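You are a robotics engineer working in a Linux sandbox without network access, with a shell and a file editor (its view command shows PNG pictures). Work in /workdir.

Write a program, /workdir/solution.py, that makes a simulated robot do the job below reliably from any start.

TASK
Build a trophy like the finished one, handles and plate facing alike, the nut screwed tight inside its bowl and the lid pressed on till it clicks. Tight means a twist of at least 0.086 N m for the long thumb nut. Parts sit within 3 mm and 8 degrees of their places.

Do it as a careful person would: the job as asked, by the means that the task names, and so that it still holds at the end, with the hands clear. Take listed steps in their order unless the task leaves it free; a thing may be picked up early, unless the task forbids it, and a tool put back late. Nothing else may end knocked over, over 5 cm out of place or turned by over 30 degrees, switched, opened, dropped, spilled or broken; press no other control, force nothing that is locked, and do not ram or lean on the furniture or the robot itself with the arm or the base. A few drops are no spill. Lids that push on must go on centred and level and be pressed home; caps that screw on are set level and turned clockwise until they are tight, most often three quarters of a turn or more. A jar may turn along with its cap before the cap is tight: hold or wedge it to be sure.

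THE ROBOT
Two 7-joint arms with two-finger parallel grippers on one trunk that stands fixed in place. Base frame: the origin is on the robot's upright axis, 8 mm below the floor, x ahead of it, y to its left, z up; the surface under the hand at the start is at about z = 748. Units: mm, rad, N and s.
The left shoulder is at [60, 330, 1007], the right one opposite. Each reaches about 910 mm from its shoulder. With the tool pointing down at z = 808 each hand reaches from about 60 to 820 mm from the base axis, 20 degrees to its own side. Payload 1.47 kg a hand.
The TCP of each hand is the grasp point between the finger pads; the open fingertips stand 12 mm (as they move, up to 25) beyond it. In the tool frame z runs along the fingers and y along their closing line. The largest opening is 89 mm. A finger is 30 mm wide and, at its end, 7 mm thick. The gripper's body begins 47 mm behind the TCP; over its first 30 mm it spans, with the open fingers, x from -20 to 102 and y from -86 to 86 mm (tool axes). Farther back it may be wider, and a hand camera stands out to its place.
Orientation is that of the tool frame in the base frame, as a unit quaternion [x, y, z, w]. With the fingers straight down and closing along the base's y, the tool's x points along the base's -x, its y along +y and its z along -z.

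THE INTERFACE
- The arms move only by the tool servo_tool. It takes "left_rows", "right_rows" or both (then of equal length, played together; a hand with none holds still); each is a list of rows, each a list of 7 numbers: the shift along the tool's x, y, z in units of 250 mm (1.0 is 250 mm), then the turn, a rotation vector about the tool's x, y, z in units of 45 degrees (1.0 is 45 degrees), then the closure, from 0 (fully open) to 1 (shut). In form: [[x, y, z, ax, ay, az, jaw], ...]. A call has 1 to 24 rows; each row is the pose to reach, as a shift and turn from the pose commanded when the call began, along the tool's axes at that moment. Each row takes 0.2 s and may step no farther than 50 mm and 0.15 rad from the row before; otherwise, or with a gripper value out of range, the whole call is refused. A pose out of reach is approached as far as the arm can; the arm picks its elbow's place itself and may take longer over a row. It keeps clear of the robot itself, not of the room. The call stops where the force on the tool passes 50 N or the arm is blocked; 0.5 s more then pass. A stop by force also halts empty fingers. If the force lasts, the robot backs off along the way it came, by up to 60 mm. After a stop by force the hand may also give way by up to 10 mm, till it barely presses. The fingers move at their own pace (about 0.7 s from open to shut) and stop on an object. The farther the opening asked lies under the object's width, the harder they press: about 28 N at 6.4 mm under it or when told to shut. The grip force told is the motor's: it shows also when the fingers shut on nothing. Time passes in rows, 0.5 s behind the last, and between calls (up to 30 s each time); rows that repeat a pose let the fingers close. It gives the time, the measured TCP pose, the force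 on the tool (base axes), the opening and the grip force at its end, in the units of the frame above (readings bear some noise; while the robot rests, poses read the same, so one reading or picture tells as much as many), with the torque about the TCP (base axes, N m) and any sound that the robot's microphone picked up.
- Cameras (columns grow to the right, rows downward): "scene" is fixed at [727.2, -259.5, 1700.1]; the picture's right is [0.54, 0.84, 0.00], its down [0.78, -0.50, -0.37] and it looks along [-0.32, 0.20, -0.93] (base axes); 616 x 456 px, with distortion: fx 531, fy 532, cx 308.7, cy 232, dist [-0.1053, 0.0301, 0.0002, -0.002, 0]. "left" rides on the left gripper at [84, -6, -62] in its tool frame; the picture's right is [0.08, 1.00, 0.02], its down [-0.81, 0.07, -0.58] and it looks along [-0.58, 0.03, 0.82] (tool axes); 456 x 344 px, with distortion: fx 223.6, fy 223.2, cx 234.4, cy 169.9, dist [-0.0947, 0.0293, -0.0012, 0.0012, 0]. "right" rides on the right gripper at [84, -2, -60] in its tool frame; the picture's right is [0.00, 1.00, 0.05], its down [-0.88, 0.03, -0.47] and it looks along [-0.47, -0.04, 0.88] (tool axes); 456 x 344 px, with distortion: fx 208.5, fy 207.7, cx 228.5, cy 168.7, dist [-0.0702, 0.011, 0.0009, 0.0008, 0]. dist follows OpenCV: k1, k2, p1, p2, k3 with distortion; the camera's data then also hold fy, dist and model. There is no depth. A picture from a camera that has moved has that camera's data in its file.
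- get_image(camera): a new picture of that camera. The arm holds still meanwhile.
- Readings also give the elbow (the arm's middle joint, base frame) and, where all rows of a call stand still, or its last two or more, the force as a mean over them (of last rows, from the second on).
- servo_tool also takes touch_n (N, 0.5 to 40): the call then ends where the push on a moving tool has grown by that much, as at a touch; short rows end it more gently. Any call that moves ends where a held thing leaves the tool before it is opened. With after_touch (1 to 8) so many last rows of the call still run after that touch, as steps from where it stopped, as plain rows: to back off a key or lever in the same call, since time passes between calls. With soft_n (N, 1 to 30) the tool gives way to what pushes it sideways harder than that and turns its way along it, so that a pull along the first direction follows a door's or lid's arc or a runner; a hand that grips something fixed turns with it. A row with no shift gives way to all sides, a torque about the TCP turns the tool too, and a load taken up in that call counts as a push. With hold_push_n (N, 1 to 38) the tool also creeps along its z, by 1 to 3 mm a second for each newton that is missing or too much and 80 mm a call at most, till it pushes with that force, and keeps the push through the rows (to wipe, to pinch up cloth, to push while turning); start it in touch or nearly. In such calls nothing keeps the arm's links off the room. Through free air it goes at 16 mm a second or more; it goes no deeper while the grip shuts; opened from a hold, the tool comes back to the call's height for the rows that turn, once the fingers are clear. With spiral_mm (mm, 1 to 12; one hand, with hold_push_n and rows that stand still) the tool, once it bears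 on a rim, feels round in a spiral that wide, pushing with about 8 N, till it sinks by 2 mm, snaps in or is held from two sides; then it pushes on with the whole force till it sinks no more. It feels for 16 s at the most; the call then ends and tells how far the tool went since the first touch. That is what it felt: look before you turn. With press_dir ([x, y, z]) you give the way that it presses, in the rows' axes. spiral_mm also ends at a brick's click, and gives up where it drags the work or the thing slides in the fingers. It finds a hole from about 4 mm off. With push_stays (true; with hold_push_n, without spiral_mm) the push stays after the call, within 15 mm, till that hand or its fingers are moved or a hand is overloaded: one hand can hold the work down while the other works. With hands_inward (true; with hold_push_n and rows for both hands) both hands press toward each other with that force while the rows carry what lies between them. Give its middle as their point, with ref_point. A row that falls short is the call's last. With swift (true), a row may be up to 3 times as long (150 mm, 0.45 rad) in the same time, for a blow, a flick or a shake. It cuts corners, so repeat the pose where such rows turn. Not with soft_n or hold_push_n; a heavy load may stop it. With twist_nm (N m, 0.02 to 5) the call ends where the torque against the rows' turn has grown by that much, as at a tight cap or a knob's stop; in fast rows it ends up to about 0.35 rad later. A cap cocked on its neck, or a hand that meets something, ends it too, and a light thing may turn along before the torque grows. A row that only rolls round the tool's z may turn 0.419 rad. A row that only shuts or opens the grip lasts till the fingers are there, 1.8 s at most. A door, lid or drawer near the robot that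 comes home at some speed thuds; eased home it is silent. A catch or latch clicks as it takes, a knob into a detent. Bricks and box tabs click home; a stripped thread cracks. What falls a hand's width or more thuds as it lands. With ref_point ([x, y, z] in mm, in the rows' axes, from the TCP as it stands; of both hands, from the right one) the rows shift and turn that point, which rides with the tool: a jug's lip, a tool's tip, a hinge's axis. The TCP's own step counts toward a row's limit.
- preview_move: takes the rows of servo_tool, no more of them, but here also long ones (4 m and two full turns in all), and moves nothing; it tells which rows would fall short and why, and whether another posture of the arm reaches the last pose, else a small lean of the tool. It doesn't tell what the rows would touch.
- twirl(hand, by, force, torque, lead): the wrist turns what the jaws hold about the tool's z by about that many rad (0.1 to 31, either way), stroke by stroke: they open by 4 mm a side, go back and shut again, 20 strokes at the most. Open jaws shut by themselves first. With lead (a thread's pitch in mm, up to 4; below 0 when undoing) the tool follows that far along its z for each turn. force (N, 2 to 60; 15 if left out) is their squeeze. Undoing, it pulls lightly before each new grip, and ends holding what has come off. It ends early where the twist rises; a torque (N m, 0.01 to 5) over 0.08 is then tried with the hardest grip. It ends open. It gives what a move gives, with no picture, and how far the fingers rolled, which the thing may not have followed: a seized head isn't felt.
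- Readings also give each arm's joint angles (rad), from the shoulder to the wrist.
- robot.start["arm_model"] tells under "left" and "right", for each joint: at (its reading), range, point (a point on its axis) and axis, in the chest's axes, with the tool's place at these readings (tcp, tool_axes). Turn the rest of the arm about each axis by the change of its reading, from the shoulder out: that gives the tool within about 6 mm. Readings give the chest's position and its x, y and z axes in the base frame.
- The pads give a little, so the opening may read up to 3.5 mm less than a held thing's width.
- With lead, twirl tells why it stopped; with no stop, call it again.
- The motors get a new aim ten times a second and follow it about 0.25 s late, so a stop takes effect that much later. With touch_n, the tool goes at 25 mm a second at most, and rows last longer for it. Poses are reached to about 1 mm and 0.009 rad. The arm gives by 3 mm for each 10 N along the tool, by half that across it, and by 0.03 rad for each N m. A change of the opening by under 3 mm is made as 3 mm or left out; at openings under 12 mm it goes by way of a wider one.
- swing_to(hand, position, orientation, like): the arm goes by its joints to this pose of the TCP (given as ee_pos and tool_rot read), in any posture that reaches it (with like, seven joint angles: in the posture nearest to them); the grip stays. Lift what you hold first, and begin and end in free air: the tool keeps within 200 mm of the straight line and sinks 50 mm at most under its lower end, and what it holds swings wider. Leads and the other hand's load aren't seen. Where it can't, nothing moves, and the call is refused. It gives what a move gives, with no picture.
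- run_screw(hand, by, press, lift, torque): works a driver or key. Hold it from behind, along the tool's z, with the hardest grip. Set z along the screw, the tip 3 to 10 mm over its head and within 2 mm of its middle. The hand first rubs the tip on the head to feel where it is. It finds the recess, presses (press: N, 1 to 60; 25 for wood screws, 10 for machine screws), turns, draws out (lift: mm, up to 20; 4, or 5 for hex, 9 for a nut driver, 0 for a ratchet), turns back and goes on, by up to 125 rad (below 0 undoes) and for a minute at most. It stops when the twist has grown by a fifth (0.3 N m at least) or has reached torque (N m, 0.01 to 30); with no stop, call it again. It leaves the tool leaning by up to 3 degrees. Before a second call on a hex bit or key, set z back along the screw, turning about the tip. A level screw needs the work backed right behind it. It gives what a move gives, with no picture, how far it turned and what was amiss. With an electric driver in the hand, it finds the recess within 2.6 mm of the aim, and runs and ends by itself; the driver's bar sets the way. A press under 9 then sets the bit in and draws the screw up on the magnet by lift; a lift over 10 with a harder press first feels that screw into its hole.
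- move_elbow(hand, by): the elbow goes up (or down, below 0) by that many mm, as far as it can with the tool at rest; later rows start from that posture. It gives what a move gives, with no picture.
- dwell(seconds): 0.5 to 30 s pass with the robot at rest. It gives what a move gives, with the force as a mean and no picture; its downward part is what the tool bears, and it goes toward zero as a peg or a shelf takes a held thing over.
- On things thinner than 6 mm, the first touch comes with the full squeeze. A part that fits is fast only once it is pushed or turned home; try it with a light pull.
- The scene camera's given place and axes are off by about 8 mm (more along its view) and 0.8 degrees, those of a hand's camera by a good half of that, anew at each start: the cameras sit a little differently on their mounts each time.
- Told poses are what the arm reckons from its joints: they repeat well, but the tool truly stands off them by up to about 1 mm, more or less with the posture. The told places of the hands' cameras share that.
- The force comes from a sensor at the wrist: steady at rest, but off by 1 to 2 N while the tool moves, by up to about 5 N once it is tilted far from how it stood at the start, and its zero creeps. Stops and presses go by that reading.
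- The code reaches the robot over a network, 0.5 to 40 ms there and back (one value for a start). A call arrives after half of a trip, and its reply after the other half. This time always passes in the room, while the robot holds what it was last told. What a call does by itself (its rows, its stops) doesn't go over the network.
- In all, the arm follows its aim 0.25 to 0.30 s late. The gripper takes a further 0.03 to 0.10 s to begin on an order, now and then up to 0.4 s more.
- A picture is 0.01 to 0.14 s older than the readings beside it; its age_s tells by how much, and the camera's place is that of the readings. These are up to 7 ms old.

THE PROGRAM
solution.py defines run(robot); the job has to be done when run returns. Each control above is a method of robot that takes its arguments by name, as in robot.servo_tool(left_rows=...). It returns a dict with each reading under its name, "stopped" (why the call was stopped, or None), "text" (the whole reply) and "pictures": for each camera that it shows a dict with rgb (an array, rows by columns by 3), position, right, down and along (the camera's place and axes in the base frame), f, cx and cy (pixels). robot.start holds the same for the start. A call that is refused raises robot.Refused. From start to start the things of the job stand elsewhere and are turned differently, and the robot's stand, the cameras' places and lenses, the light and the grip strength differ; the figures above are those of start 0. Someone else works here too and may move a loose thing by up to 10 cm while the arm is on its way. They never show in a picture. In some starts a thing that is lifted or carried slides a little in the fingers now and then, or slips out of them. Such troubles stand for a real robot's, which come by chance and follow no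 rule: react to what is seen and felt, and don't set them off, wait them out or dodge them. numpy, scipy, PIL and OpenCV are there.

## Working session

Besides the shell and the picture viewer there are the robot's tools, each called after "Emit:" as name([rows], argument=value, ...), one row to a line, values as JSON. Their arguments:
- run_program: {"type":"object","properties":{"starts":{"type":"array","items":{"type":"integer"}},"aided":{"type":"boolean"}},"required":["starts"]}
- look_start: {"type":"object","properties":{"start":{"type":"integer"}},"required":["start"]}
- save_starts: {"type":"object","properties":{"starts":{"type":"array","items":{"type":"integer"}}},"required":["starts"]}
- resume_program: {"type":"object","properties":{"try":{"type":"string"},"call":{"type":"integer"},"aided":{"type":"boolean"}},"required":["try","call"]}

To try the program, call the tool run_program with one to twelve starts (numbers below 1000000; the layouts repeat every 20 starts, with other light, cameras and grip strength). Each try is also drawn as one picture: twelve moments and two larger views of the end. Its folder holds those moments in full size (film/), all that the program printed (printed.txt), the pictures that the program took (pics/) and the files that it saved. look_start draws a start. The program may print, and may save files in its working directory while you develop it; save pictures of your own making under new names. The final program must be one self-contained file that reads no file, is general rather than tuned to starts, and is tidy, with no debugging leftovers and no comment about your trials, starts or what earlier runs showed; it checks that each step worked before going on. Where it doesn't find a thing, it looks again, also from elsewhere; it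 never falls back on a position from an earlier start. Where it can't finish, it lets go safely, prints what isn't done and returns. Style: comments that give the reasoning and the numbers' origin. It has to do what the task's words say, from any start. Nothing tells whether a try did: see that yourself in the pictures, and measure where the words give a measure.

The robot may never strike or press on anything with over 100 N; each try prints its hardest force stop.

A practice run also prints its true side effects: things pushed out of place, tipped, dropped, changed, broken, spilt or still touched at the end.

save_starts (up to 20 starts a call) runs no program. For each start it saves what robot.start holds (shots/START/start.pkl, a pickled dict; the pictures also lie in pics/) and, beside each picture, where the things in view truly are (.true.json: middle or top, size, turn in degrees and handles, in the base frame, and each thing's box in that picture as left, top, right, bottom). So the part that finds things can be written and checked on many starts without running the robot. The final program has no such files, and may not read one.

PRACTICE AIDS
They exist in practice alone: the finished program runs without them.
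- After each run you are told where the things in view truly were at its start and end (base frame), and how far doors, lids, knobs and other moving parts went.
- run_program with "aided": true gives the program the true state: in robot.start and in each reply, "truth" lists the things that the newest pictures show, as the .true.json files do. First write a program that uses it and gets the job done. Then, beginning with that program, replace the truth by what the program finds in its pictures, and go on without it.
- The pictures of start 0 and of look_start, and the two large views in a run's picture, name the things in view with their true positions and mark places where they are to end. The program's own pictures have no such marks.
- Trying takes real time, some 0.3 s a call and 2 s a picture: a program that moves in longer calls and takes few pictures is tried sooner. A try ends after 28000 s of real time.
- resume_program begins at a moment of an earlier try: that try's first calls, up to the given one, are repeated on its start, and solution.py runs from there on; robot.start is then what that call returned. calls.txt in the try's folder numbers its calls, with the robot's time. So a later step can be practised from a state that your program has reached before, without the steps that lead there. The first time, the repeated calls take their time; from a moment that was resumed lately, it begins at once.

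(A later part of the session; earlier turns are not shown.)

```bash
cd /workdir; ls runs/003_start3 runs/003_start3/pics; cut -c1-700 runs/003_start3/printed.txt | head -60; head -5 runs/003_start3/calls.txt | cut -c1-300
cat > dev/sheet.py <<'E'
import sys,pickle,cv2,numpy as np
run=sys.argv[1]; sc=float(sys.argv[2]); cols=int(sys.argv[3]); idx=[int(a) for a in sys.argv[4:]]
S=pickle.load(open(run+'/shots.pkl','rb'))
if not idx: idx=range(len(S))
ims=[]
for i in idx:
    im=S[i]['pic']['rgb'][:,:,::-1]
    im=cv2.resize(im,(int(456*sc),int(344*sc)),interpolation=cv2.INTER_CUBIC)
    cv2.putText(im,f"{i} {S[i]['cam']} {S[i]['tag']}",(5,18),0,.6,(0,255,0),2); ims.append(im)
while len(ims)%cols: ims.append(ims[0]*0)
cv2.imwrite('view/s.png',np.vstack([np.hstack(ims[i:i+cols]) for i in range(0,len(ims),cols)]))
E
python3 dev/sheet.py runs/003_start3 2 2 0 1 2 3
```

```text
runs/003_start3:
calls.txt
film
film.png
pics
printed.txt
shots.pkl
solution.py

runs/003_start3/pics:
000_left.json
000_left.png
000_right.json
000_right.png
000_scene.json
000_scene.png
003_left.json
003_left.png
005_left.json
005_left.png
008_left.json
008_left.png
011_left.json
011_left.png
015_left.json
015_left.png
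017_left.json
017_left.png
022_left.json
022_left.png
026_right.json
026_right.png
028_right.json
028_right.png
032_right.json
032_right.png
034_right.json
034_right.png
036_right.json
036_right.png
038_right.json
038_right.png
040_right.json
040_right.png
043_scene.json
043_scene.png
dict_keys(['stopped', 'text', 'clock', 'left_ee_pos', 'left_tool_rot', 'left_ft_force', 'left_wrist_torque', 'left_grip_width', 'left_finger_force', 'left_joint angles', 'left_elbow', 'right_ee_pos', 'right_tool_rot', 'right_ft_force', 'right_wrist_torque', 'right_grip_width', 'right_finger_force', 'right_joint angles', 'right_elbow', 'chest position', 'chest axes', 'truth', 'pictures', 'arm_model'])
[{'name': 'marble trophy base', 'centre': [489.0, -22.0, 810.0], 'size': [90.0, 110.0, 149.0], 'yaw': 56.0, 'tilt': 0, 'foot_top_z': [736.0, 885.0]}, {'name': 'trophy plate', 'centre': [561.0, 132.0, 756.0], 'size': [62.0, 3.0, 32.0], 'yaw': -178.0, 'tilt': 0, 'foot_top_z': [740.0, 772.0]}, {'name': 'trophy plinth', 'centre': [585.0, 246.0, 747.0], 'size': [54.0, 54.0, 14.0], 'yaw': -167.0, 'tilt': 0, 'foot_top_z': [740.0, 754.0]}, {'name': 'trophy collar', 'centre': [515.0, 227.0, 744.0], 'size': [42.0, 40.0, 8.0], 'yaw': -12.0, 'tilt': 0, 'foot_top_z': [740.0, 748.0]}, {'name': 'trophy column', 'centre': [503.0, 161.0, 761.0], 'size': [32.0, 30.0, 42.0], 'yaw': -114.0, 'tilt': 0, 'foot_top
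go left [ 400  300 1080] err [ 0.8 -0.8  0. ] 0.0 None [ 0.7  -0.53 -0.45  2.15 -0.22  1.48 -2.82] F [0.0, 0.1, 0.4] w 88.8
clock: 2.1
left_ee_pos: [400.8, 299.2, 1080.0]
left_tool_rot: [0.0, 1.0, 0.0, 0.0]
left_ft_force: [0.0, 0.1, 0.4]
left_wrist_torque: [-0.02, 0.0, -0.01]
left_grip_width: 88.8
left_finger_force: 0.1
left_joint angles: [0.698, -0.529, -0.454, 2.15, -0.223, 1.477, -2.82]
left_elbow: [-6.8, 415.9, 1284.2]
right_ee_pos: [427.0, -178.7, 1028.0]
right_tool_rot: [0.0, 1.0, 0.0, 0.0]
right_ft_force: [-0.2, 0.1, 0.1]
right_wrist_torque: [0.0, -0.03, 0.0]
right_grip_width: 88.8
right_finger_force: 0.1
right_joint angles: [1.154, -0.36, -0.658, 2.143, -0.225, 1.293, -2.552]
right_elbow: [62.9, -401.9, 1295.8]
left joints allow a turn about the tool's z of: [1.396, -6.283]
chest position: [0.0, 0.1, 1006.9]
chest axes: [[1.0, 0.0, 0.0001], [0.0, 1.0, 0.0], [-0.0001, 0.0, 1.0]] dict_keys(['stopped', 'text', 'clock', 'left_ee_pos', 'left_tool_rot', 'left_ft_force', 'left_wrist_torque', 'left_grip_width', 'left_finger_force', 'left_joint angles', 'left_elbow', 'right_ee_pos', 'right_tool_rot', 'right_ft_force', 'right_wrist_torque', 'right_grip_width', 'right_finger_force', 'right_joint angles', 'right_elbow', "left joints allow a turn about the tool's z of", 'chest position', 'chest axes', 'truth', 'pictures']) dict_keys([]) 1.4400897026062012
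go left [473.1 472.3 951.5] err [-0.6 -1.1  0.4] 0.006 None [ 0.92 -1.31 -1.27  2.53 -1.22  0.92 -3.07] F [-0.6, -0.5, -0.5] w 88.8
taken dict_keys(['stopped', 'text', 'taken', 'truth', 'pictures']) 3.345968723297119
go left [548.7 453.6 932.7] err [-0.1  1.4 -0.7] 0.009 None [ 1.13 -1.35 -1.53  2.44 -1.61  0.58 -2.86] F [-0.2, 1.3, -0.6] w 88.8
go left [565.8 449.5 851.8] err [0.9 0.9 0.7] 0.012 None [ 1.43 -1.2  -1.61  2.24 -1.42  0.87 -2.88] F [-0.7, 0.5, 0.3] w 88.8
go left [ 450  330 1050] err [ 0.7  0.2 -0.3] 0.003 None [ 1.46 -0.83 -1.01  2.06 -0.67  1.6  -2.53] F [0.1, -0.1, 0.1] w 88.8
go left [547.4 452.2 936.7] err [-0.5 -0.4  0.2] 0.003 None [ 1.67 -0.96 -1.48  1.89 -0.96  1.46 -3.01] F [0.3, -0.3, 0.1] w 88.8
go left [ 450  200 1000] err [ 0.4 -0.2 -0.6] 0.007 None [ 1.77 -0.72 -1.14  2.13 -0.65  1.41 -2.27] F [0.0, -0.5, 0.3] w 88.8
go left [554.  130.9 831.8] err [ 1.1 -0.3  0.7] 0.006 None [ 2.52 -0.82 -1.93  1.89 -0.88  1.1  -2.19] F [0.5, -0.1, 0.8] w 88.8
go left [559.9 139.  831.8] err [-2.  -3.3 -0.3] 0.508 None [ 2.44 -1.61 -1.37  1.85 -1.55  1.77 -3.06] F [0.0, 0.1, 0.7] w 88.8
go left [561 132 950] err [  -3.2    4.7 -117.5] 0.508 None [ 2.44 -1.61 -1.37  1.85 -1.55  1.77 -3.06] F [-0.1, 0.1, 0.4] w 88.8
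go left [561 132 950] err [ 1.1  0.1 -0.2] 0.004 None [ 2.5  -1.35 -1.27  1.68 -1.31  1.84 -0.98] F [-0.1, 0.2, 0.0] w 88.8
go left [550.9 110.6 856.8] err [-0.6 -0.2  0.2] 0.003 None [ 2.5  -1.48 -1.4   1.81 -1.44  1.72 -0.92] F [0.1, 0.4, 0.3] w 88.8
go left [ 450  300 1050] err [-0.4  0.   0.3] 0.009 None [ 2.05 -1.46 -0.84  1.98 -1.11  2.17 -2.07] F [-0.2, 0.0, 0.0] w 88.8
go right [415.7 -15.5 968.4] err [-0.1  0.  -0.1] 0.004 None [ 1.27  0.02 -0.55  2.01  0.01  1.11 -2.42] F [0.0, -0.3, 0.4] w 88.8
go right [490.9 -18.3 947.4] err [0.4 0.5 0.2] 0.002 None [ 1.14  0.26 -0.56  1.82  0.16  1.11 -2.62] F [-0.3, 0.1, 0.3] w 88.8
go right [ 500 -200 1000] err [-1.  -0.6 -0.9] 0.008 None [ 0.97 -0.08 -0.66  2.02 -0.05  1.18 -2.82] F [-0.4, 0.0, -0.1] w 88.8
go right [ 550.4 -179.9  836.7] err [ 0.4 -1.1  0.1] 0.007 None [ 0.9   0.38 -0.64  2.03  0.31  0.83 -3.06] F [0.0, 0.5, -0.1] w 88.8
go right [ 456.4 -245.9  830.7] err [-1.3  1.  -0.7] 0.003 None [ 0.95  0.02 -0.73  2.47  0.02  0.66 -2.95] F [-0.2, 0.3, 0.3] w 88.8
go right [ 517.6 -313.7  856.9] err [1.  0.5 1. ] 0.004 None [-0.3   0.12  0.34  2.24 -0.06  0.79 -3.06] F [-0.5, 0.2, 0.0] w 88.8
go right [ 495.  -385.3  847.2] err [-1.3 -0.3 -0.4] 0.006 None [-1.3   0.2   1.19  2.33 -0.27  0.76 -3.06] F [-0.6, 0.3, -0.2] w 88.8
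go right [ 507.7 -406.3  804.8] err [ 0.8 -0.2  0.2] 0.007 None [-1.3   0.29  1.03  2.49 -0.61  0.3  -2.88] F [0.2, 0.3, 0.0] w 88.8
go right [ 450 -400 1000] err [-1.1 -0.7  0. ] 0.014 None [-2.09  0.61  2.13  2.21 -0.53  1.32 -2.87] F [0.0, -0.3, 0.0] w 88.8
1 2.1 s servo_tool
2 3.9 s servo_tool
3 3.9 s get_image
4 4.8 s servo_tool
5 4.8 s get_image
```

View /workdir/view/s.png

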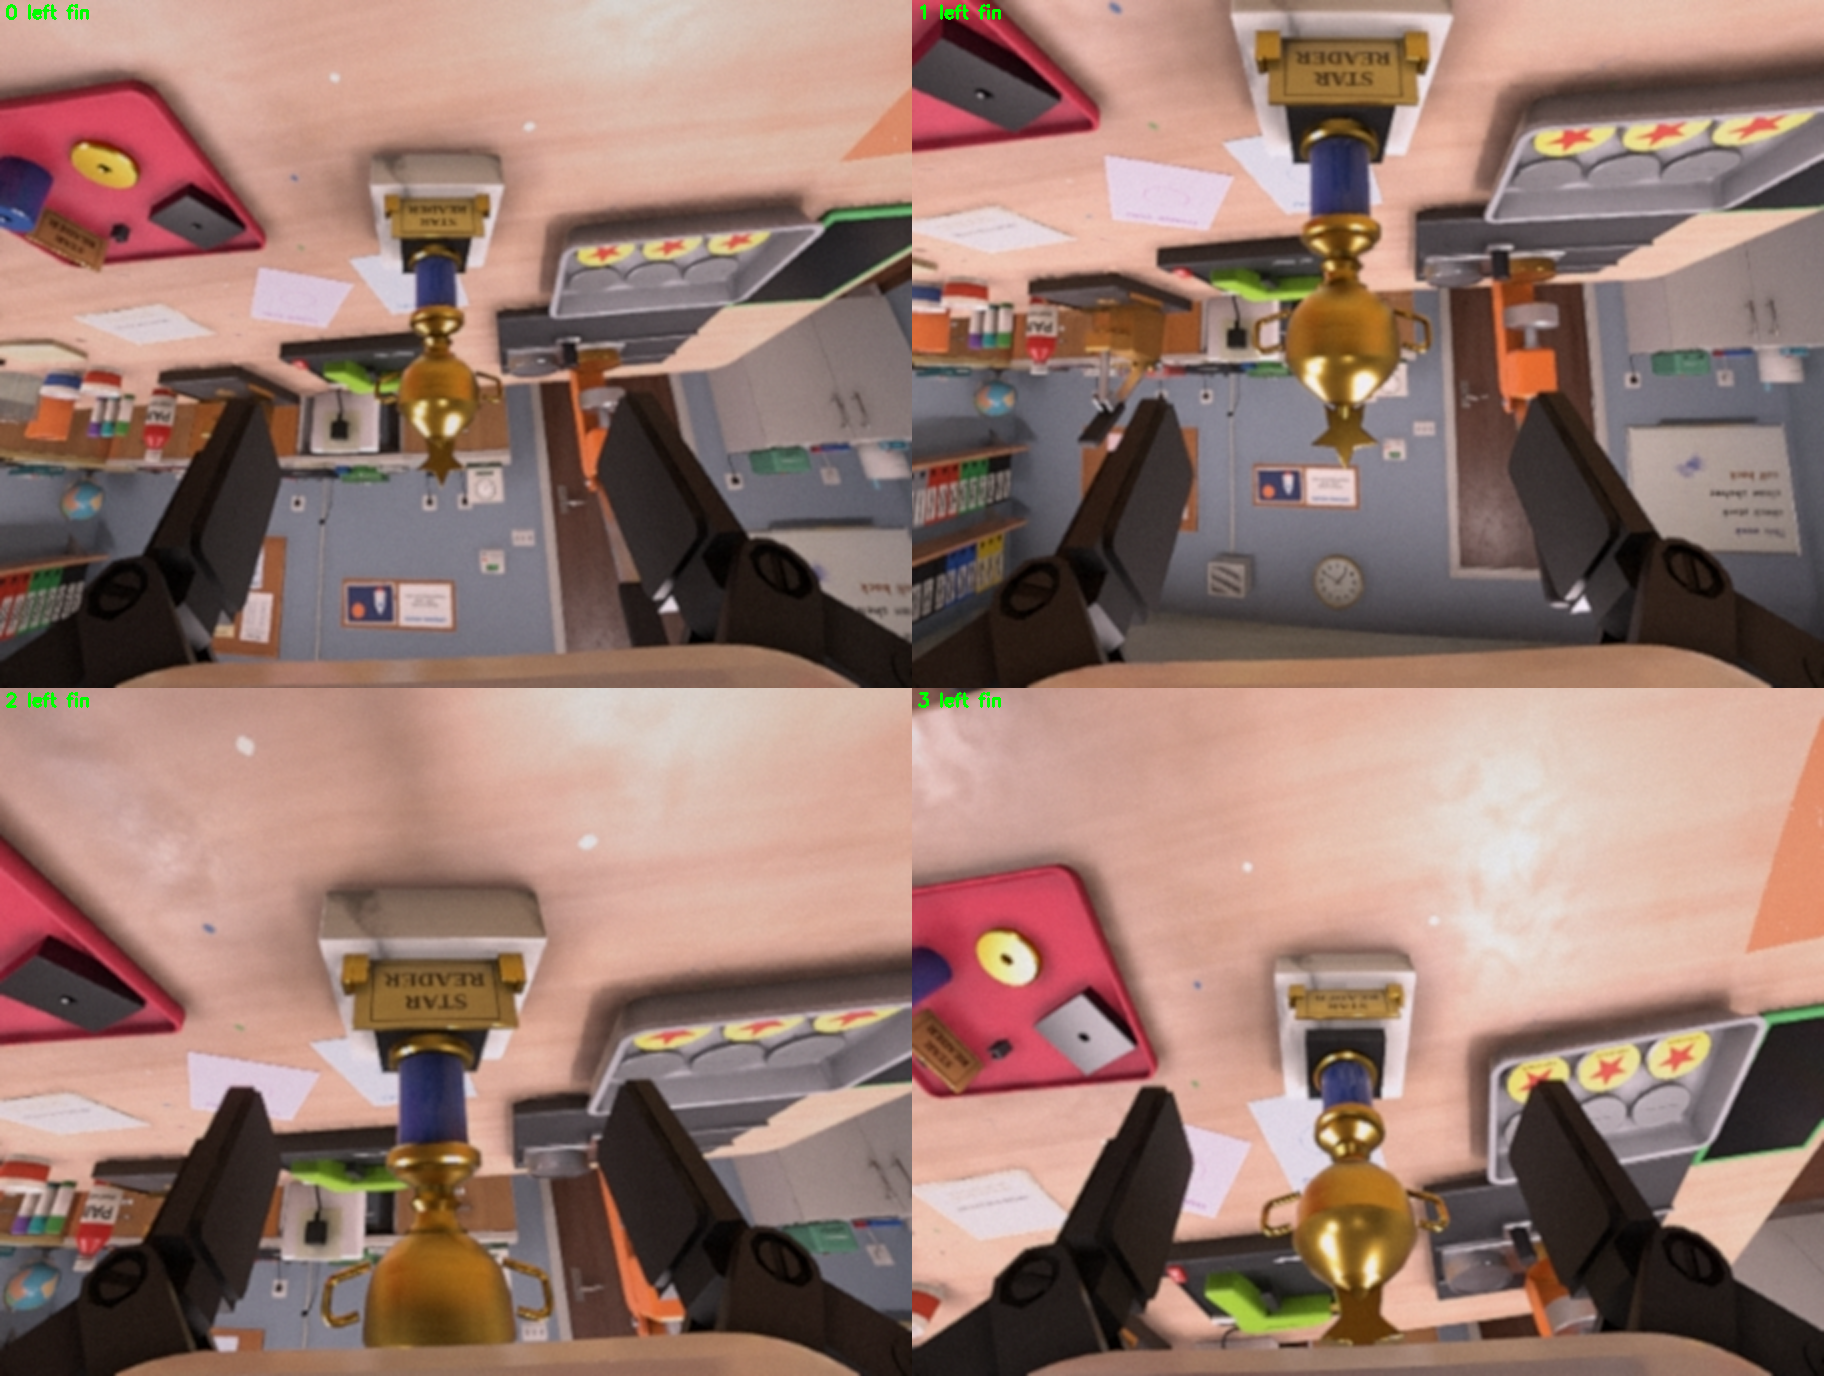

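```bash
cd /workdir; python3 dev/sheet.py runs/003_start3 2 2 4 5 6 7; cp view/s.png view/s1.png;  python3 dev/sheet.py runs/003_start3 2 2 8 9 11 13
```

```text
(no output)
```

View /workdir/view/s1.png

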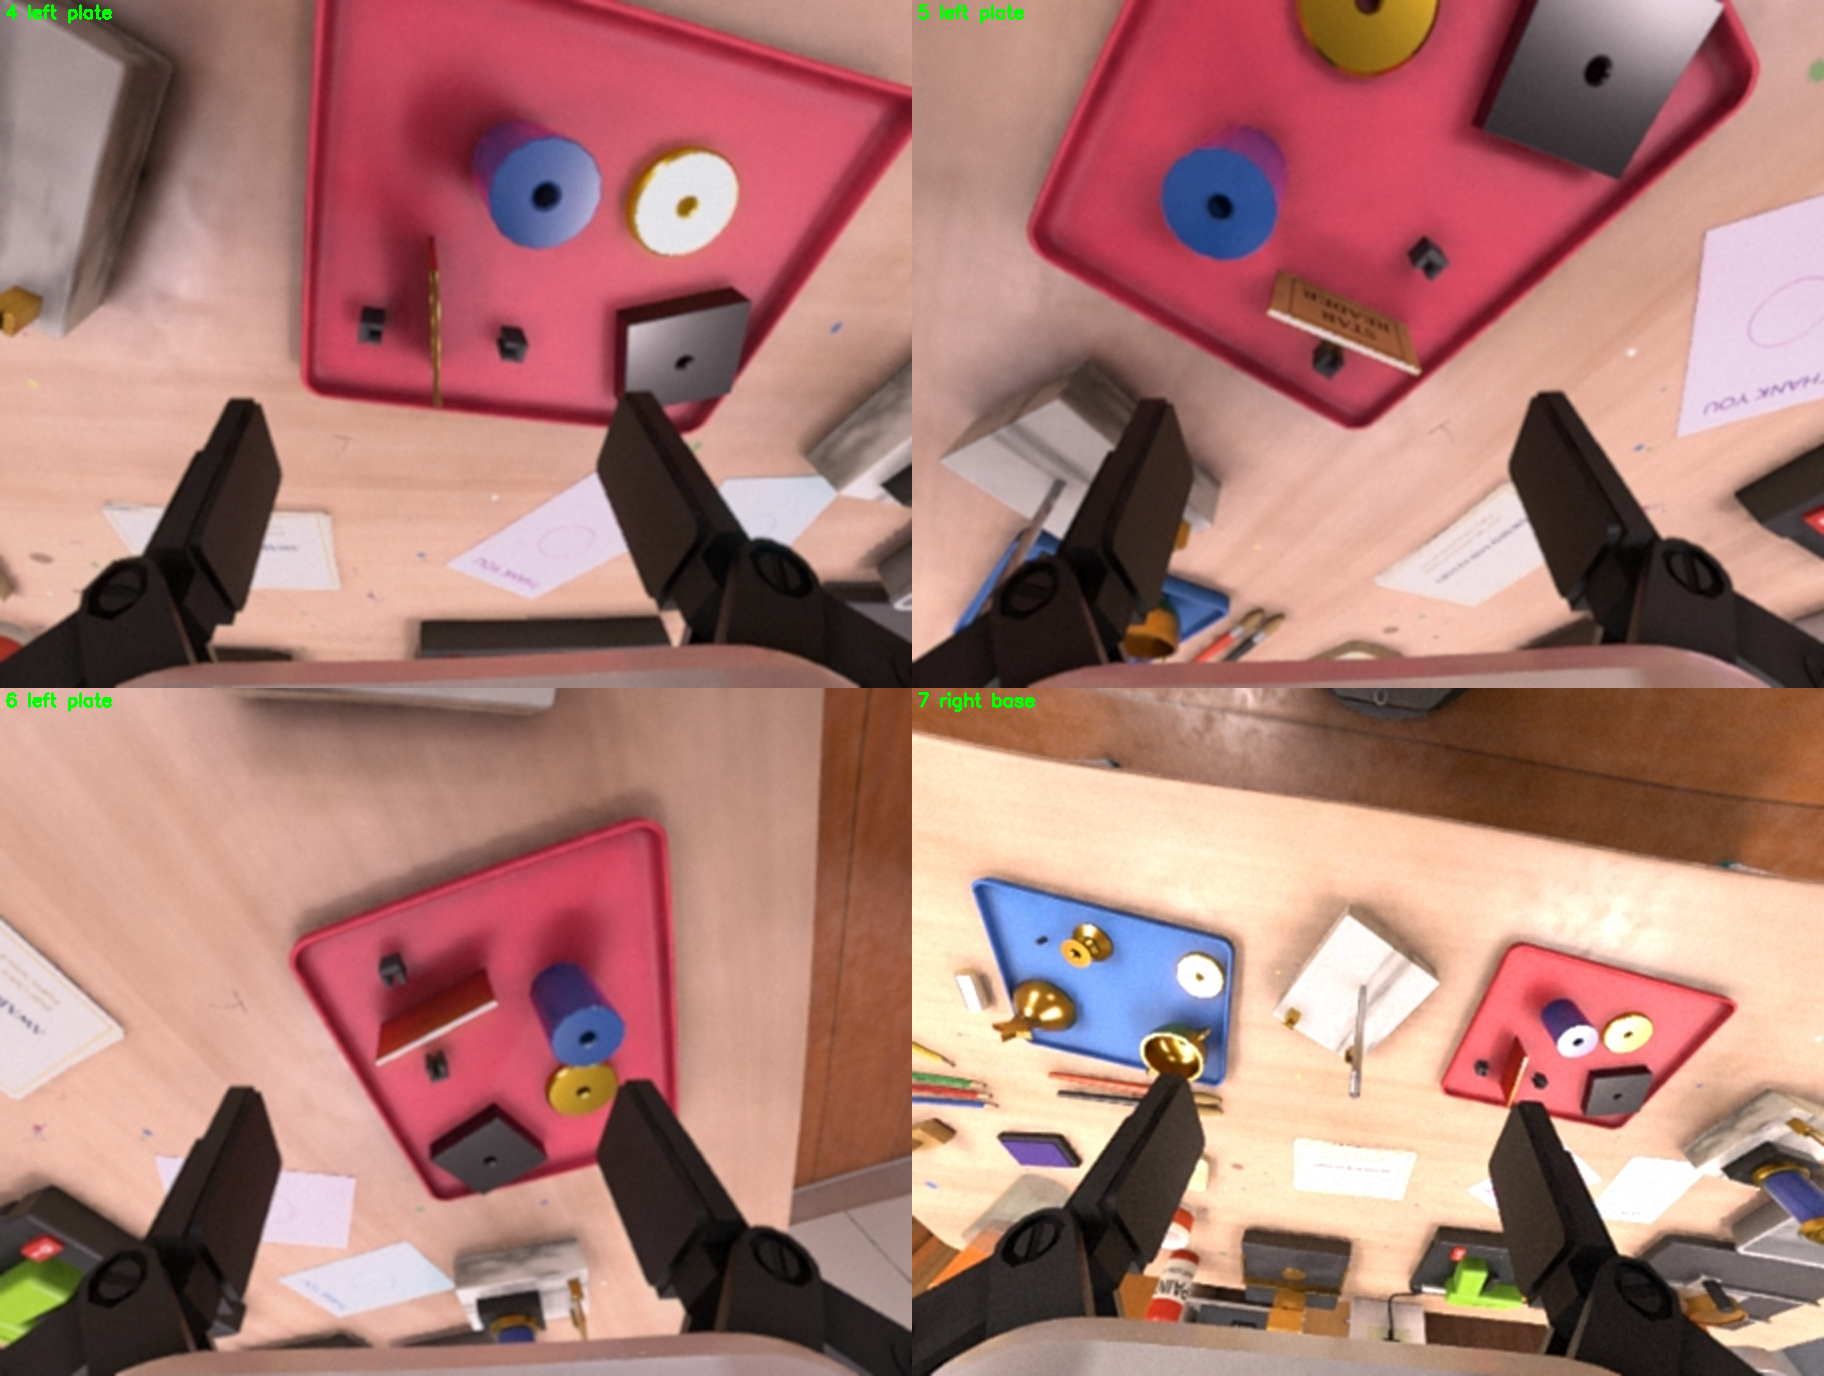

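View /workdir/view/s.png

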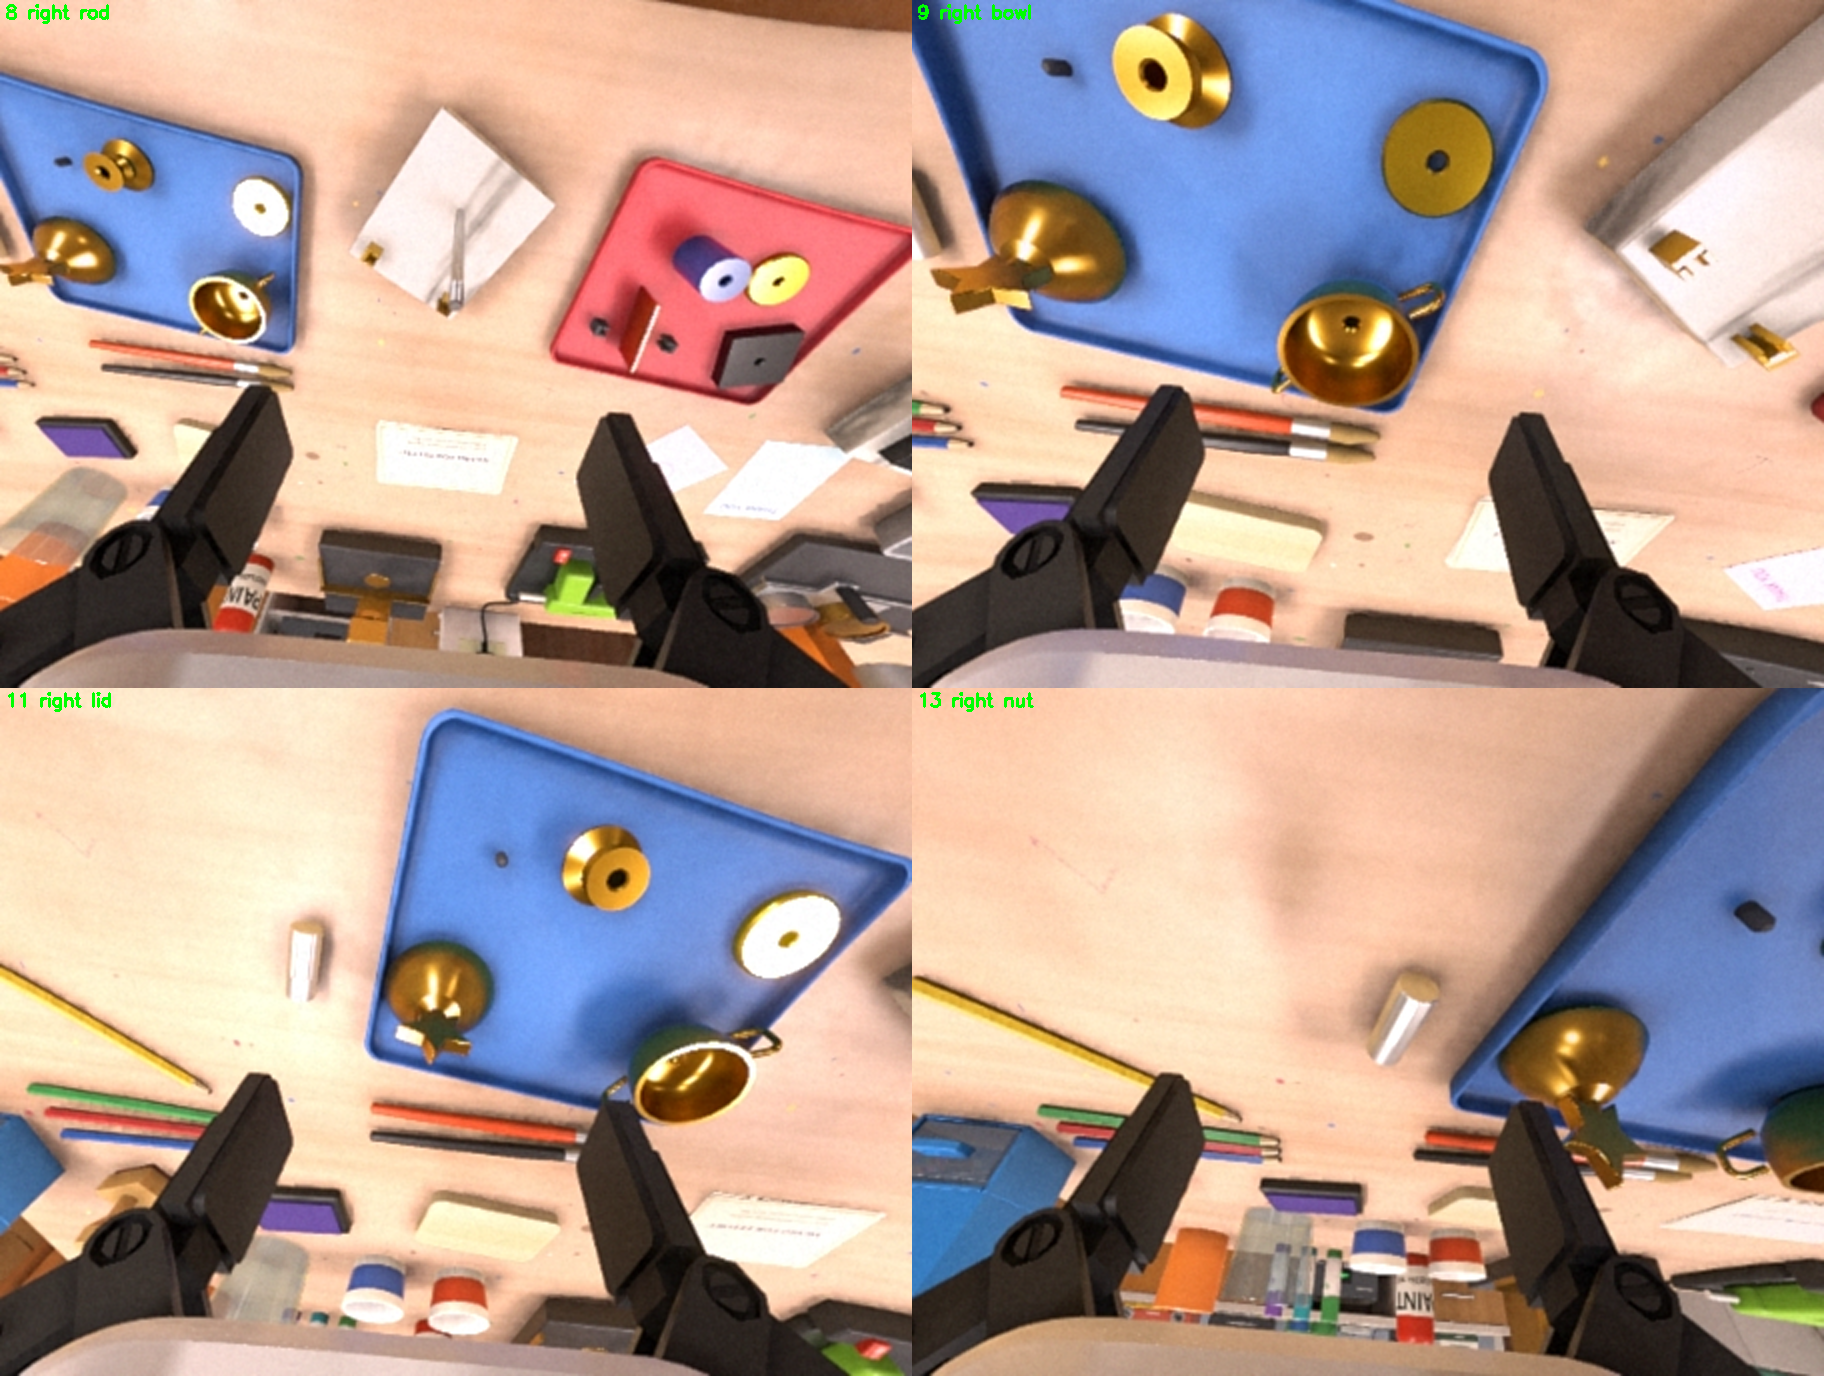

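```bash
cd /workdir
cat > dev/lib1.py <<'E'
import numpy as np, pickle, cv2, time
from scipy.spatial.transform import Rotation as Rot
rad=np.radians
np.set_printoptions(suppress=True,precision=2,linewidth=200)
def rot(v): return cv2.Rodrigues(np.asarray(v,float))[0]
def rotvec(R): return Rot.from_matrix(R).as_rotvec()
def pose(p=(0,0,0),R=np.eye(3)):
    T=np.eye(4); T[:3,:3]=R; T[:3,3]=p; return T
inv=np.linalg.inv
def tool(p,yaw,tilt=0.): return pose(p,rot([0,0,yaw])@np.diag([1.,-1,-1])@rot([0,tilt,0]))
def tip(w): return 12+np.sqrt(55**2-(w/2-9)**2)-42.04
class Arm:
    def __init__(s,bot,h):
        s.b=bot; s.h=h; st=bot.r.start; m=st['arm_model'][h]
        C=np.array(st['chest axes']).T; c=np.array(st['chest position'])
        s.at=np.array(m['at']); s.lim=np.array(m['range']); s.pt=np.array(m['point'])@C.T+c; s.ax=np.array(m['axis'])@C.T
        s.T0=pose(C@m['tcp']+c,C@np.array(m['tool_axes']).T)
        s.jaw=0. if st[h+'_finger_force']<3 else 1.; s.side=1 if h=='left' else -1
    def get(s,k): return np.array(s.b.last[s.h+'_'+k])
    @property
    def T(s): return pose(s.get('ee_pos'),Rot.from_quat(s.get('tool_rot')).as_matrix())
    def fk(s,q):
        R=np.eye(3); t=np.zeros(3); P=[];A=[]
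        for i in range(7):
            P.append(R@s.pt[i]+t); A.append(R@s.ax[i])
            Ri=rot(s.ax[i]*(q[i]-s.at[i])); t=t+R@(s.pt[i]-Ri@s.pt[i]); R=R@Ri
        return pose(t,R)@s.T0,np.array(P),np.array(A)
    def az(s,p): return np.arctan2(p[1]-s.pt[0,1],p[0]-s.pt[0,0])
    def ik(s,T,q=None):
        if q is None:
            a=s.az(T[:3,3]-247*T[:3,2]); yaw=np.arctan2(T[0,1],-T[1,1])
            q=np.array([a*s.ax[0,2],0,0,1.9,0,1.2,(yaw-a+np.pi)%(2*np.pi)-np.pi])
        q=q.copy(); W=np.array([1,1,.15,1,1,1,1])
        for it in range(40):
            F,P,A=s.fk(q)
            e=np.r_[(T[:3,3]-F[:3,3])/300,rotvec(T[:3,:3]@F[:3,:3].T)]
            if np.abs(e).max()<1e-3: return q
            J=np.c_[np.cross(A,F[:3,3]-P)/300,A].T*W
            d=W*(J.T@np.linalg.solve(J@J.T+1e-3*np.eye(6),e))
            q=np.clip(q+d/max(1,np.abs(d).max()/.4),s.lim[:,0]+.05,s.lim[:,1]-.05)
    def log(s,what,T):
        M=s.T; L=s.b.last
        extra=[l for l in L['text'].split('\n') if not l.startswith(('left_','right_','chest','clock','left joints','right joints'))]
        print(f"{L['clock']} {what} {s.h} {M[:3,3]} err {M[:3,3]-T[:3,3]} {rotvec(M[:3,:3]@T[:3,:3].T)*1000} stop={L['stopped']} F{s.get('ft_force')} M{s.get('wrist_torque')} w{s.get('grip_width')} g{s.get('finger_force')} q{s.get('joint angles')}",extra or '')
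    def swing(s,T):
        q=s.ik(T)
        if q is None: print('no ik',T[:3,3]); return False
        try: s.b.last=s.b.r.swing_to(hand=s.h,position=T[:3,3].tolist(),orientation=Rot.from_matrix(T[:3,:3]).as_quat().tolist(),like=q.tolist())
        except s.b.r.Refused as e: print('refused',e); return False
        s.log('swing',T)
        if np.abs(q-s.get('joint angles')).max()>.1: print('   wanted',q)
        return True
    def go(s,T=None,width=None,step=45,astep=.14,hold=0,**kw):
        if width is not None: s.jaw=1-width/89
        if T is None: T=s.T
        D=inv(s.T)@T; d=D[:3,3]; w=rotvec(D[:3,:3])
        n=min(24-hold,max(1,int(np.ceil(max(np.linalg.norm(d)/step,np.linalg.norm(w)/astep)))))
        rows=[[*(d*k/n/250),*(w*k/n/(np.pi/4)),s.jaw] for k in range(1,n+1)]
        rows+=[rows[-1]]*hold
        s.b.last=s.b.r.servo_tool(**{s.h+'_rows':np.array(rows).tolist()},**kw)
        s.log('go',T); return s.b.last
    def by(s,d,**kw): return s.go(pose(d)@s.T,**kw)
    def snap(s,tag=''): return s.b.snap(s.h,tag)
class Bot:
    def __init__(s,robot):
        s.r=robot; s.last=robot.start; s.shots=[]
        s.L=Arm(s,'left'); s.R=Arm(s,'right')
    def snap(s,cam,tag=''):
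        o=s.r.get_image(camera=cam); pic=o['pictures'][cam]
        s.shots.append(dict(pic=pic,cam=cam,tag=tag,truth=o.get('truth'),T={'left':s.L.T,'right':s.R.T},width={h:s.last[h+'_grip_width'] for h in ('left','right')},q={h:s.last[h+'_joint angles'] for h in ('left','right')}))
        return o
    def save(s):
        pickle.dump(s.shots,open('shots.pkl','wb'))
E
cat dev/lib1.py > solution.py; cat >> solution.py <<'E'
def run(robot):
    b=Bot(robot)
    def park(a): a.swing(tool([330,a.side*520,1100],a.side*.6))
    park(b.L); park(b.R)
    b.snap('scene','parked')
    for a in (b.L,b.R):
        s=a.side
        for (x,y,z,yaw,tilt) in [(460,420,1040,0,30),(460,200,1040,0,30),(460,0,1040,0,30),(520,150,1040,-100,0),(520,150,1040,0,0),(520,150,1040,100,0),(500,150,1040,90,30),(500,150,1040,-90,30)]:
            p=[x,s*y,z]
            if a.swing(tool(p,a.az(p)+rad(yaw),rad(tilt))): a.snap('cal')
        T=tool([480,s*150,1040],0)
        a.swing(T)
        for k in range(3): a.go(T)
        a.go(T,hold=3)
        for d in ([.5,0,0],[0,.5,0],[0,0,-.5],[0,0,-30]):
            T=pose(d)@T; a.go(T); a.go(T)
        a.swing(tool([480,s*150,1040],0,.5))
        for w in (60,40,16,0):
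            a.go(width=w); a.snap('w%d'%w)
        a.go(width=89)
        park(a)
    b.save()
E
```

```text
(no output)
```

Emit:
run_program(starts=[3], aided=true)

```text
start 3: the program ran to its end; ended at 75 s after 75 calls; force stops 0; side effects: none; picture: runs/004_start3/film.png
truly, at the start (base frame, mm): marble trophy base middle [489.0, -22.0, 810.0], turned 56.0 degrees; trophy plate middle [561.0, 132.0, 756.0], turned -178.0 degrees; trophy plinth middle [585.0, 246.0, 747.0], turned -167.0 degrees; trophy collar middle [515.0, 227.0, 744.0], turned -12.0 degrees; trophy column middle [503.0, 161.0, 761.0], turned -114.0 degrees; trophy collar middle [489.0, -156.0, 744.0], turned 25.0 degrees; trophy stem middle [466.0, -250.0, 752.0], turned -5.0 degrees; trophy bowl middle [560.0, -184.0, 758.0], turned 128.0 degrees; long thumb nut middle [522.0, -390.0, 744.0], turned 167.0 degrees; star lid middle [533.0, -318.0, 770.0], turned -102.0 degrees; blue trophy parts tray middle [517.0, -241.0, 743.0], turned -102.0 degrees; red trophy parts tray middle [539.0, 188.0, 745.0], turned -100.0 degrees; paint brush middle [639.0, -262.0, 741.0], turned 85.0 degrees; paint brush middle [664.0, -264.0, 741.0], turned 88.0 degrees; finished trophy middle [638.0, 430.0, 845.0], turned -106.0 degrees
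truly, at the end (base frame, mm): marble trophy base middle [489.0, -22.0, 810.0], turned 56.0 degrees; trophy plate middle [561.0, 132.0, 756.0], turned -178.0 degrees; trophy plinth middle [585.0, 246.0, 747.0], turned -167.0 degrees; trophy collar middle [515.0, 227.0, 744.0], turned -12.0 degrees; trophy column middle [503.0, 161.0, 761.0], turned -114.0 degrees; trophy collar middle [489.0, -156.0, 744.0], turned 25.0 degrees; trophy stem middle [466.0, -250.0, 752.0], turned -5.0 degrees; trophy bowl middle [560.0, -184.0, 758.0], turned 128.0 degrees; long thumb nut middle [522.0, -390.0, 744.0], turned 167.0 degrees; star lid middle [533.0, -318.0, 770.0], turned -102.0 degrees; blunt pencil middle [580.0, -536.0, 740.0], turned 49.0 degrees; finished trophy middle [638.0, 430.0, 845.0], turned -106.0 degrees
53 -0.08 -0.12  1.92 -0.02  1.29  0.41] 
62.4 go right [ 480.3 -150.2 1039.7] err [-0.2 -0.2 -0.3] [-6.  2.  0.] stop=None F[ 0.   0.2 -0.1] M[-0.03  0.   -0.01] w88.8 g0.1 q[ 0.53 -0.07 -0.12  1.91 -0.01  1.31  0.41] 
63.1 go right [ 481.1 -149.2 1039.9] err [ 0.6  0.3 -0.1] [4. 4. 0.] stop=None F[-0.2  0.1  0.2] M[-0.02 -0.03  0.  ] w88.8 g0.1 q[ 0.53 -0.07 -0.12  1.91 -0.01  1.31  0.41] 
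63.8 go right [ 480.  -149.3 1040.2] err [-0.5  0.2  0.2] [ 6. -6.  0.] stop=None F[0.  0.3 0.1] M[-0.05  0.01 -0.01] w88.8 g0.0 q[ 0.53 -0.08 -0.12  1.92 -0.01  1.29  0.41] 
64.5 go right [ 480.3 -150.2 1040. ] err [-0.2 -0.7  0.5] [-6.  2.  0.] stop=None F[-0.3  0.4  0.1] M[-0.06 -0.06  0.  ] w88.8 g0.0 q[ 0.53 -0.07 -0.12  1.91 -0.01  1.31  0.41] 
65.3 go right [ 481.2 -149.1 1038.6] err [ 0.7  0.4 -0.9] [2. 4. 0.] stop=None F[-0.5  0.3 -0.1] M[-0.05 -0.08  0.  ] w88.8 g0.0 q[ 0.53 -0.07 -0.12  1.91 -0.01  1.3   0.41] 
66.0 go right [ 479.8 -149.3 1010.5] err [-0.7  0.2  1. ] [-2. -8.  0.] stop=None F[0.  0.  0.2] M[0.   0.01 0.  ] w88.8 g0.1 q[ 0.53 -0.07 -0.12  2.   -0.01  1.21  0.42] 
66.7 go right [ 481.2 -150.2 1009.2] err [ 0.7 -0.7 -0.3] [4. 4. 0.] stop=None F[-0.4  0.1  0.1] M[-0.02 -0.06 -0.01] w88.8 g0.1 q[ 0.52 -0.06 -0.12  1.99 -0.    1.22  0.41] 
68.0 swing right [ 480.5 -149.8 1039.5] err [ 0.5  0.2 -0.5] [-4.37 -1.11  0.95] stop=None F[0.2 0.2 0. ] M[-0.02  0.03 -0.02] w88.8 g0.1 q[ 0.49 -0.38 -0.01  2.38 -0.35  0.73  0.7 ] 
69.2 go right [ 480.5 -149.5 1039.8] err [0.  0.3 0.3] [3.87 1.94 0.99] stop=None F[0. 0. 0.] M[ 0.    0.   -0.01] w60.0 g0.1 q[ 0.49 -0.38 -0.01  2.38 -0.35  0.73  0.69] 
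70.1 go right [ 480.5 -149.4 1039.8] err [0.  0.1 0. ] [0. 0. 0.] stop=None F[ 0.  -0.1  0. ] M[ 0.01  0.01 -0.01] w40.0 g0.1 q[ 0.49 -0.38 -0.01  2.38 -0.35  0.73  0.69] 
71.0 go right [ 480.4 -149.4 1039.8] err [-0.1  0.   0. ] [0. 0. 0.] stop=None F[0.1 0.  0.1] M[ 0.    0.01 -0.01] w16.0 g0.1 q[ 0.49 -0.38 -0.01  2.38 -0.35  0.73  0.69] 
72.0 go right [ 480.5 -149.4 1039.8] err [0.1 0.  0. ] [0. 0. 0.] stop=None F[0.1 0.  0.1] M[ 0.    0.01 -0.01] w0.0 g22.8 q[ 0.49 -0.38 -0.01  2.38 -0.35  0.73  0.69] 
73.3 go right [ 480.4 -149.4 1039.7] err [-0.1  0.  -0.1] [0. 0. 0.] stop=None F[-0.1  0.  -0.1] M[ 0.01 -0.01 -0.01] w88.8 g0.0 q[ 0.49 -0.38 -0.01  2.38 -0.35  0.73  0.69] 
75.2 swing right [ 330.3 -520.5 1100.6] err [ 0.3 -0.5  0.6] [ 1.32 -2.5  -3.03] stop=None F[-0.2  0.4  0. ] M[-0.08 -0.02 -0.01] w88.8 g0.1 q[-0.59 -0.49 -0.02  2.12 -0.01  1.51 -0.01]
```

```bash
cd /workdir; sed -e 's/stop=None.*g[0-9.]* q/q/' runs/004_start3/printed.txt | head -26; grep -c -i "refus\|no ik\|wanted" runs/004_start3/printed.txt; python3 dev/sheet.py runs/004_start3 1 4 0 1 2 3 4 5 6 7 9 10 11 12
```

```text
3.7 swing left [ 329.9  520.  1099.9] err [-0.1  0.  -0.1] [-1.91 -0.59  3.03] q[-0.58 -0.49 -0.02  2.12 -0.01  1.51 -0.  ] 
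7.2 swing right [ 330.  -520.2 1100.2] err [ 0.  -0.2  0.2] [ 3.23 -3.09 -1.12] q[-0.59 -0.49 -0.02  2.13 -0.01  1.51 -0.01] 
8.9 swing left [ 460.2  420.  1040.1] err [0.2 0.  0.1] [3.73 7.21 2.1 ] q[-0.23 -0.61  0.01  2.57  0.    0.66  0.  ] 
10.3 swing left [ 459.5  199.8 1040.5] err [-0.5 -0.2  0.5] [ 1.79 -1.02 -3.  ] q[ 0.31 -0.57  0.01  2.55  0.    0.64 -0.  ] 
12.2 swing left [ 460.6    1.1 1040.1] err [0.6 1.1 0.1] [-1.49  3.75 -1.58] q[ 0.69 -0.21 -0.    2.26  0.01  0.57 -0.01] 
15.7 swing left [ 519.5  149.5 1040.8] err [-0.5 -0.5  0.8] [ 0.    0.   -0.88] q[ 0.59  0.05 -0.22  1.77  0.01  1.32 -1.76] 
   wanted [ 0.37  0.05  0.    1.77 -0.    1.32 -1.75]
18.4 swing left [ 519.9  149.3 1040.2] err [-0.1 -0.7  0.2] [-1.97  0.37  3.14] q[ 0.59  0.05 -0.23  1.77  0.01  1.32 -0.01] 
   wanted [ 0.37  0.05  0.    1.77 -0.    1.32  0.  ]
21.1 swing left [ 520.   149.3 1040.2] err [ 0.  -0.7  0.2] [-0.28 -2.82  1.75] q[ 0.6   0.05 -0.23  1.77  0.01  1.32  1.74] 
   wanted [ 0.37  0.05  0.    1.77 -0.    1.32  1.75]
22.4 swing left [ 500.1  150.1 1039.8] err [ 0.1  0.1 -0.2] [-1.79  0.26  3.99] q[ 0.74  0.05 -0.11  1.83 -0.51  1.42  1.93] 
   wanted [ 0.63  0.05 -0.    1.83 -0.51  1.42  1.93]
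27.4 swing left [ 499.6  149.9 1040.3] err [-0.4 -0.1  0.3] [ 0.67  3.02 -1.3 ] q[ 0.35  0.05 -0.21  1.83  0.52  1.43 -1.94] 
   wanted [ 0.15  0.05  0.    1.83  0.51  1.42 -1.93]
30.8 swing left [ 479.8  150.2 1040.4] err [-0.2  0.2  0.4] [ 4. -2.  0.] q[ 0.45 -0.08 -0.04  1.92 -0.01  1.3   0.41] 
31.5 go left [ 480.4  150.5 1039.8] err [ 0.4  0.5 -0.2] [-8.  4.  0.] q[ 0.45 -0.07 -0.04  1.92  0.01  1.3   0.4 ] 
32.2 go left [ 479.6  148.7 1040.1] err [-0.4 -1.3  0.1] [ 2. -2.  0.] q[ 0.45 -0.08 -0.04  1.92 -0.01  1.3   0.41] 
33.0 go left [ 480.3  149.9 1040.1] err [ 0.3 -0.1  0.1] [ 2. -2.  0.] q[ 0.45 -0.07 -0.04  1.92 -0.01  1.3   0.41] 
34.3 go left [ 480.3  149.8 1040.1] err [ 0.3 -0.2  0.1] [ 2. -2.  0.] q[ 0.45 -0.07 -0.04  1.92 -0.01  1.3   0.41] 
35.0 go left [ 480.1  151.2 1039.1] err [-0.4  1.2 -0.9] [0. 8. 0.] q[ 0.45 -0.07 -0.04  1.91  0.    1.31  0.4 ] 
35.8 go left [ 480.3  149.9 1040.2] err [-0.2 -0.1  0.2] [ 2. -2.  0.] q[ 0.45 -0.07 -0.04  1.92 -0.01  1.3   0.41] 
36.5 go left [ 481.1  150.3 1040.3] err [ 0.6 -0.2  0.3] [-6. -6.  0.] q[ 0.45 -0.08 -0.04  1.92  0.    1.29  0.4 ] 
37.2 go left [ 479.9  150.2 1039.3] err [-0.6 -0.3 -0.7] [ 2. -2.  0.] q[ 0.45 -0.08 -0.04  1.92 -0.01  1.3   0.41] 
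38.0 go left [ 480.7  150.9 1039.8] err [0.2 0.4 0.3] [0. 8. 0.] q[ 0.44 -0.07 -0.04  1.91  0.    1.31  0.4 ] 
38.7 go left [ 480.5  150.6 1040.1] err [0.  0.1 0.6] [ 2. -2.  0.] q[ 0.45 -0.07 -0.04  1.92 -0.01  1.3   0.41] 
11
```

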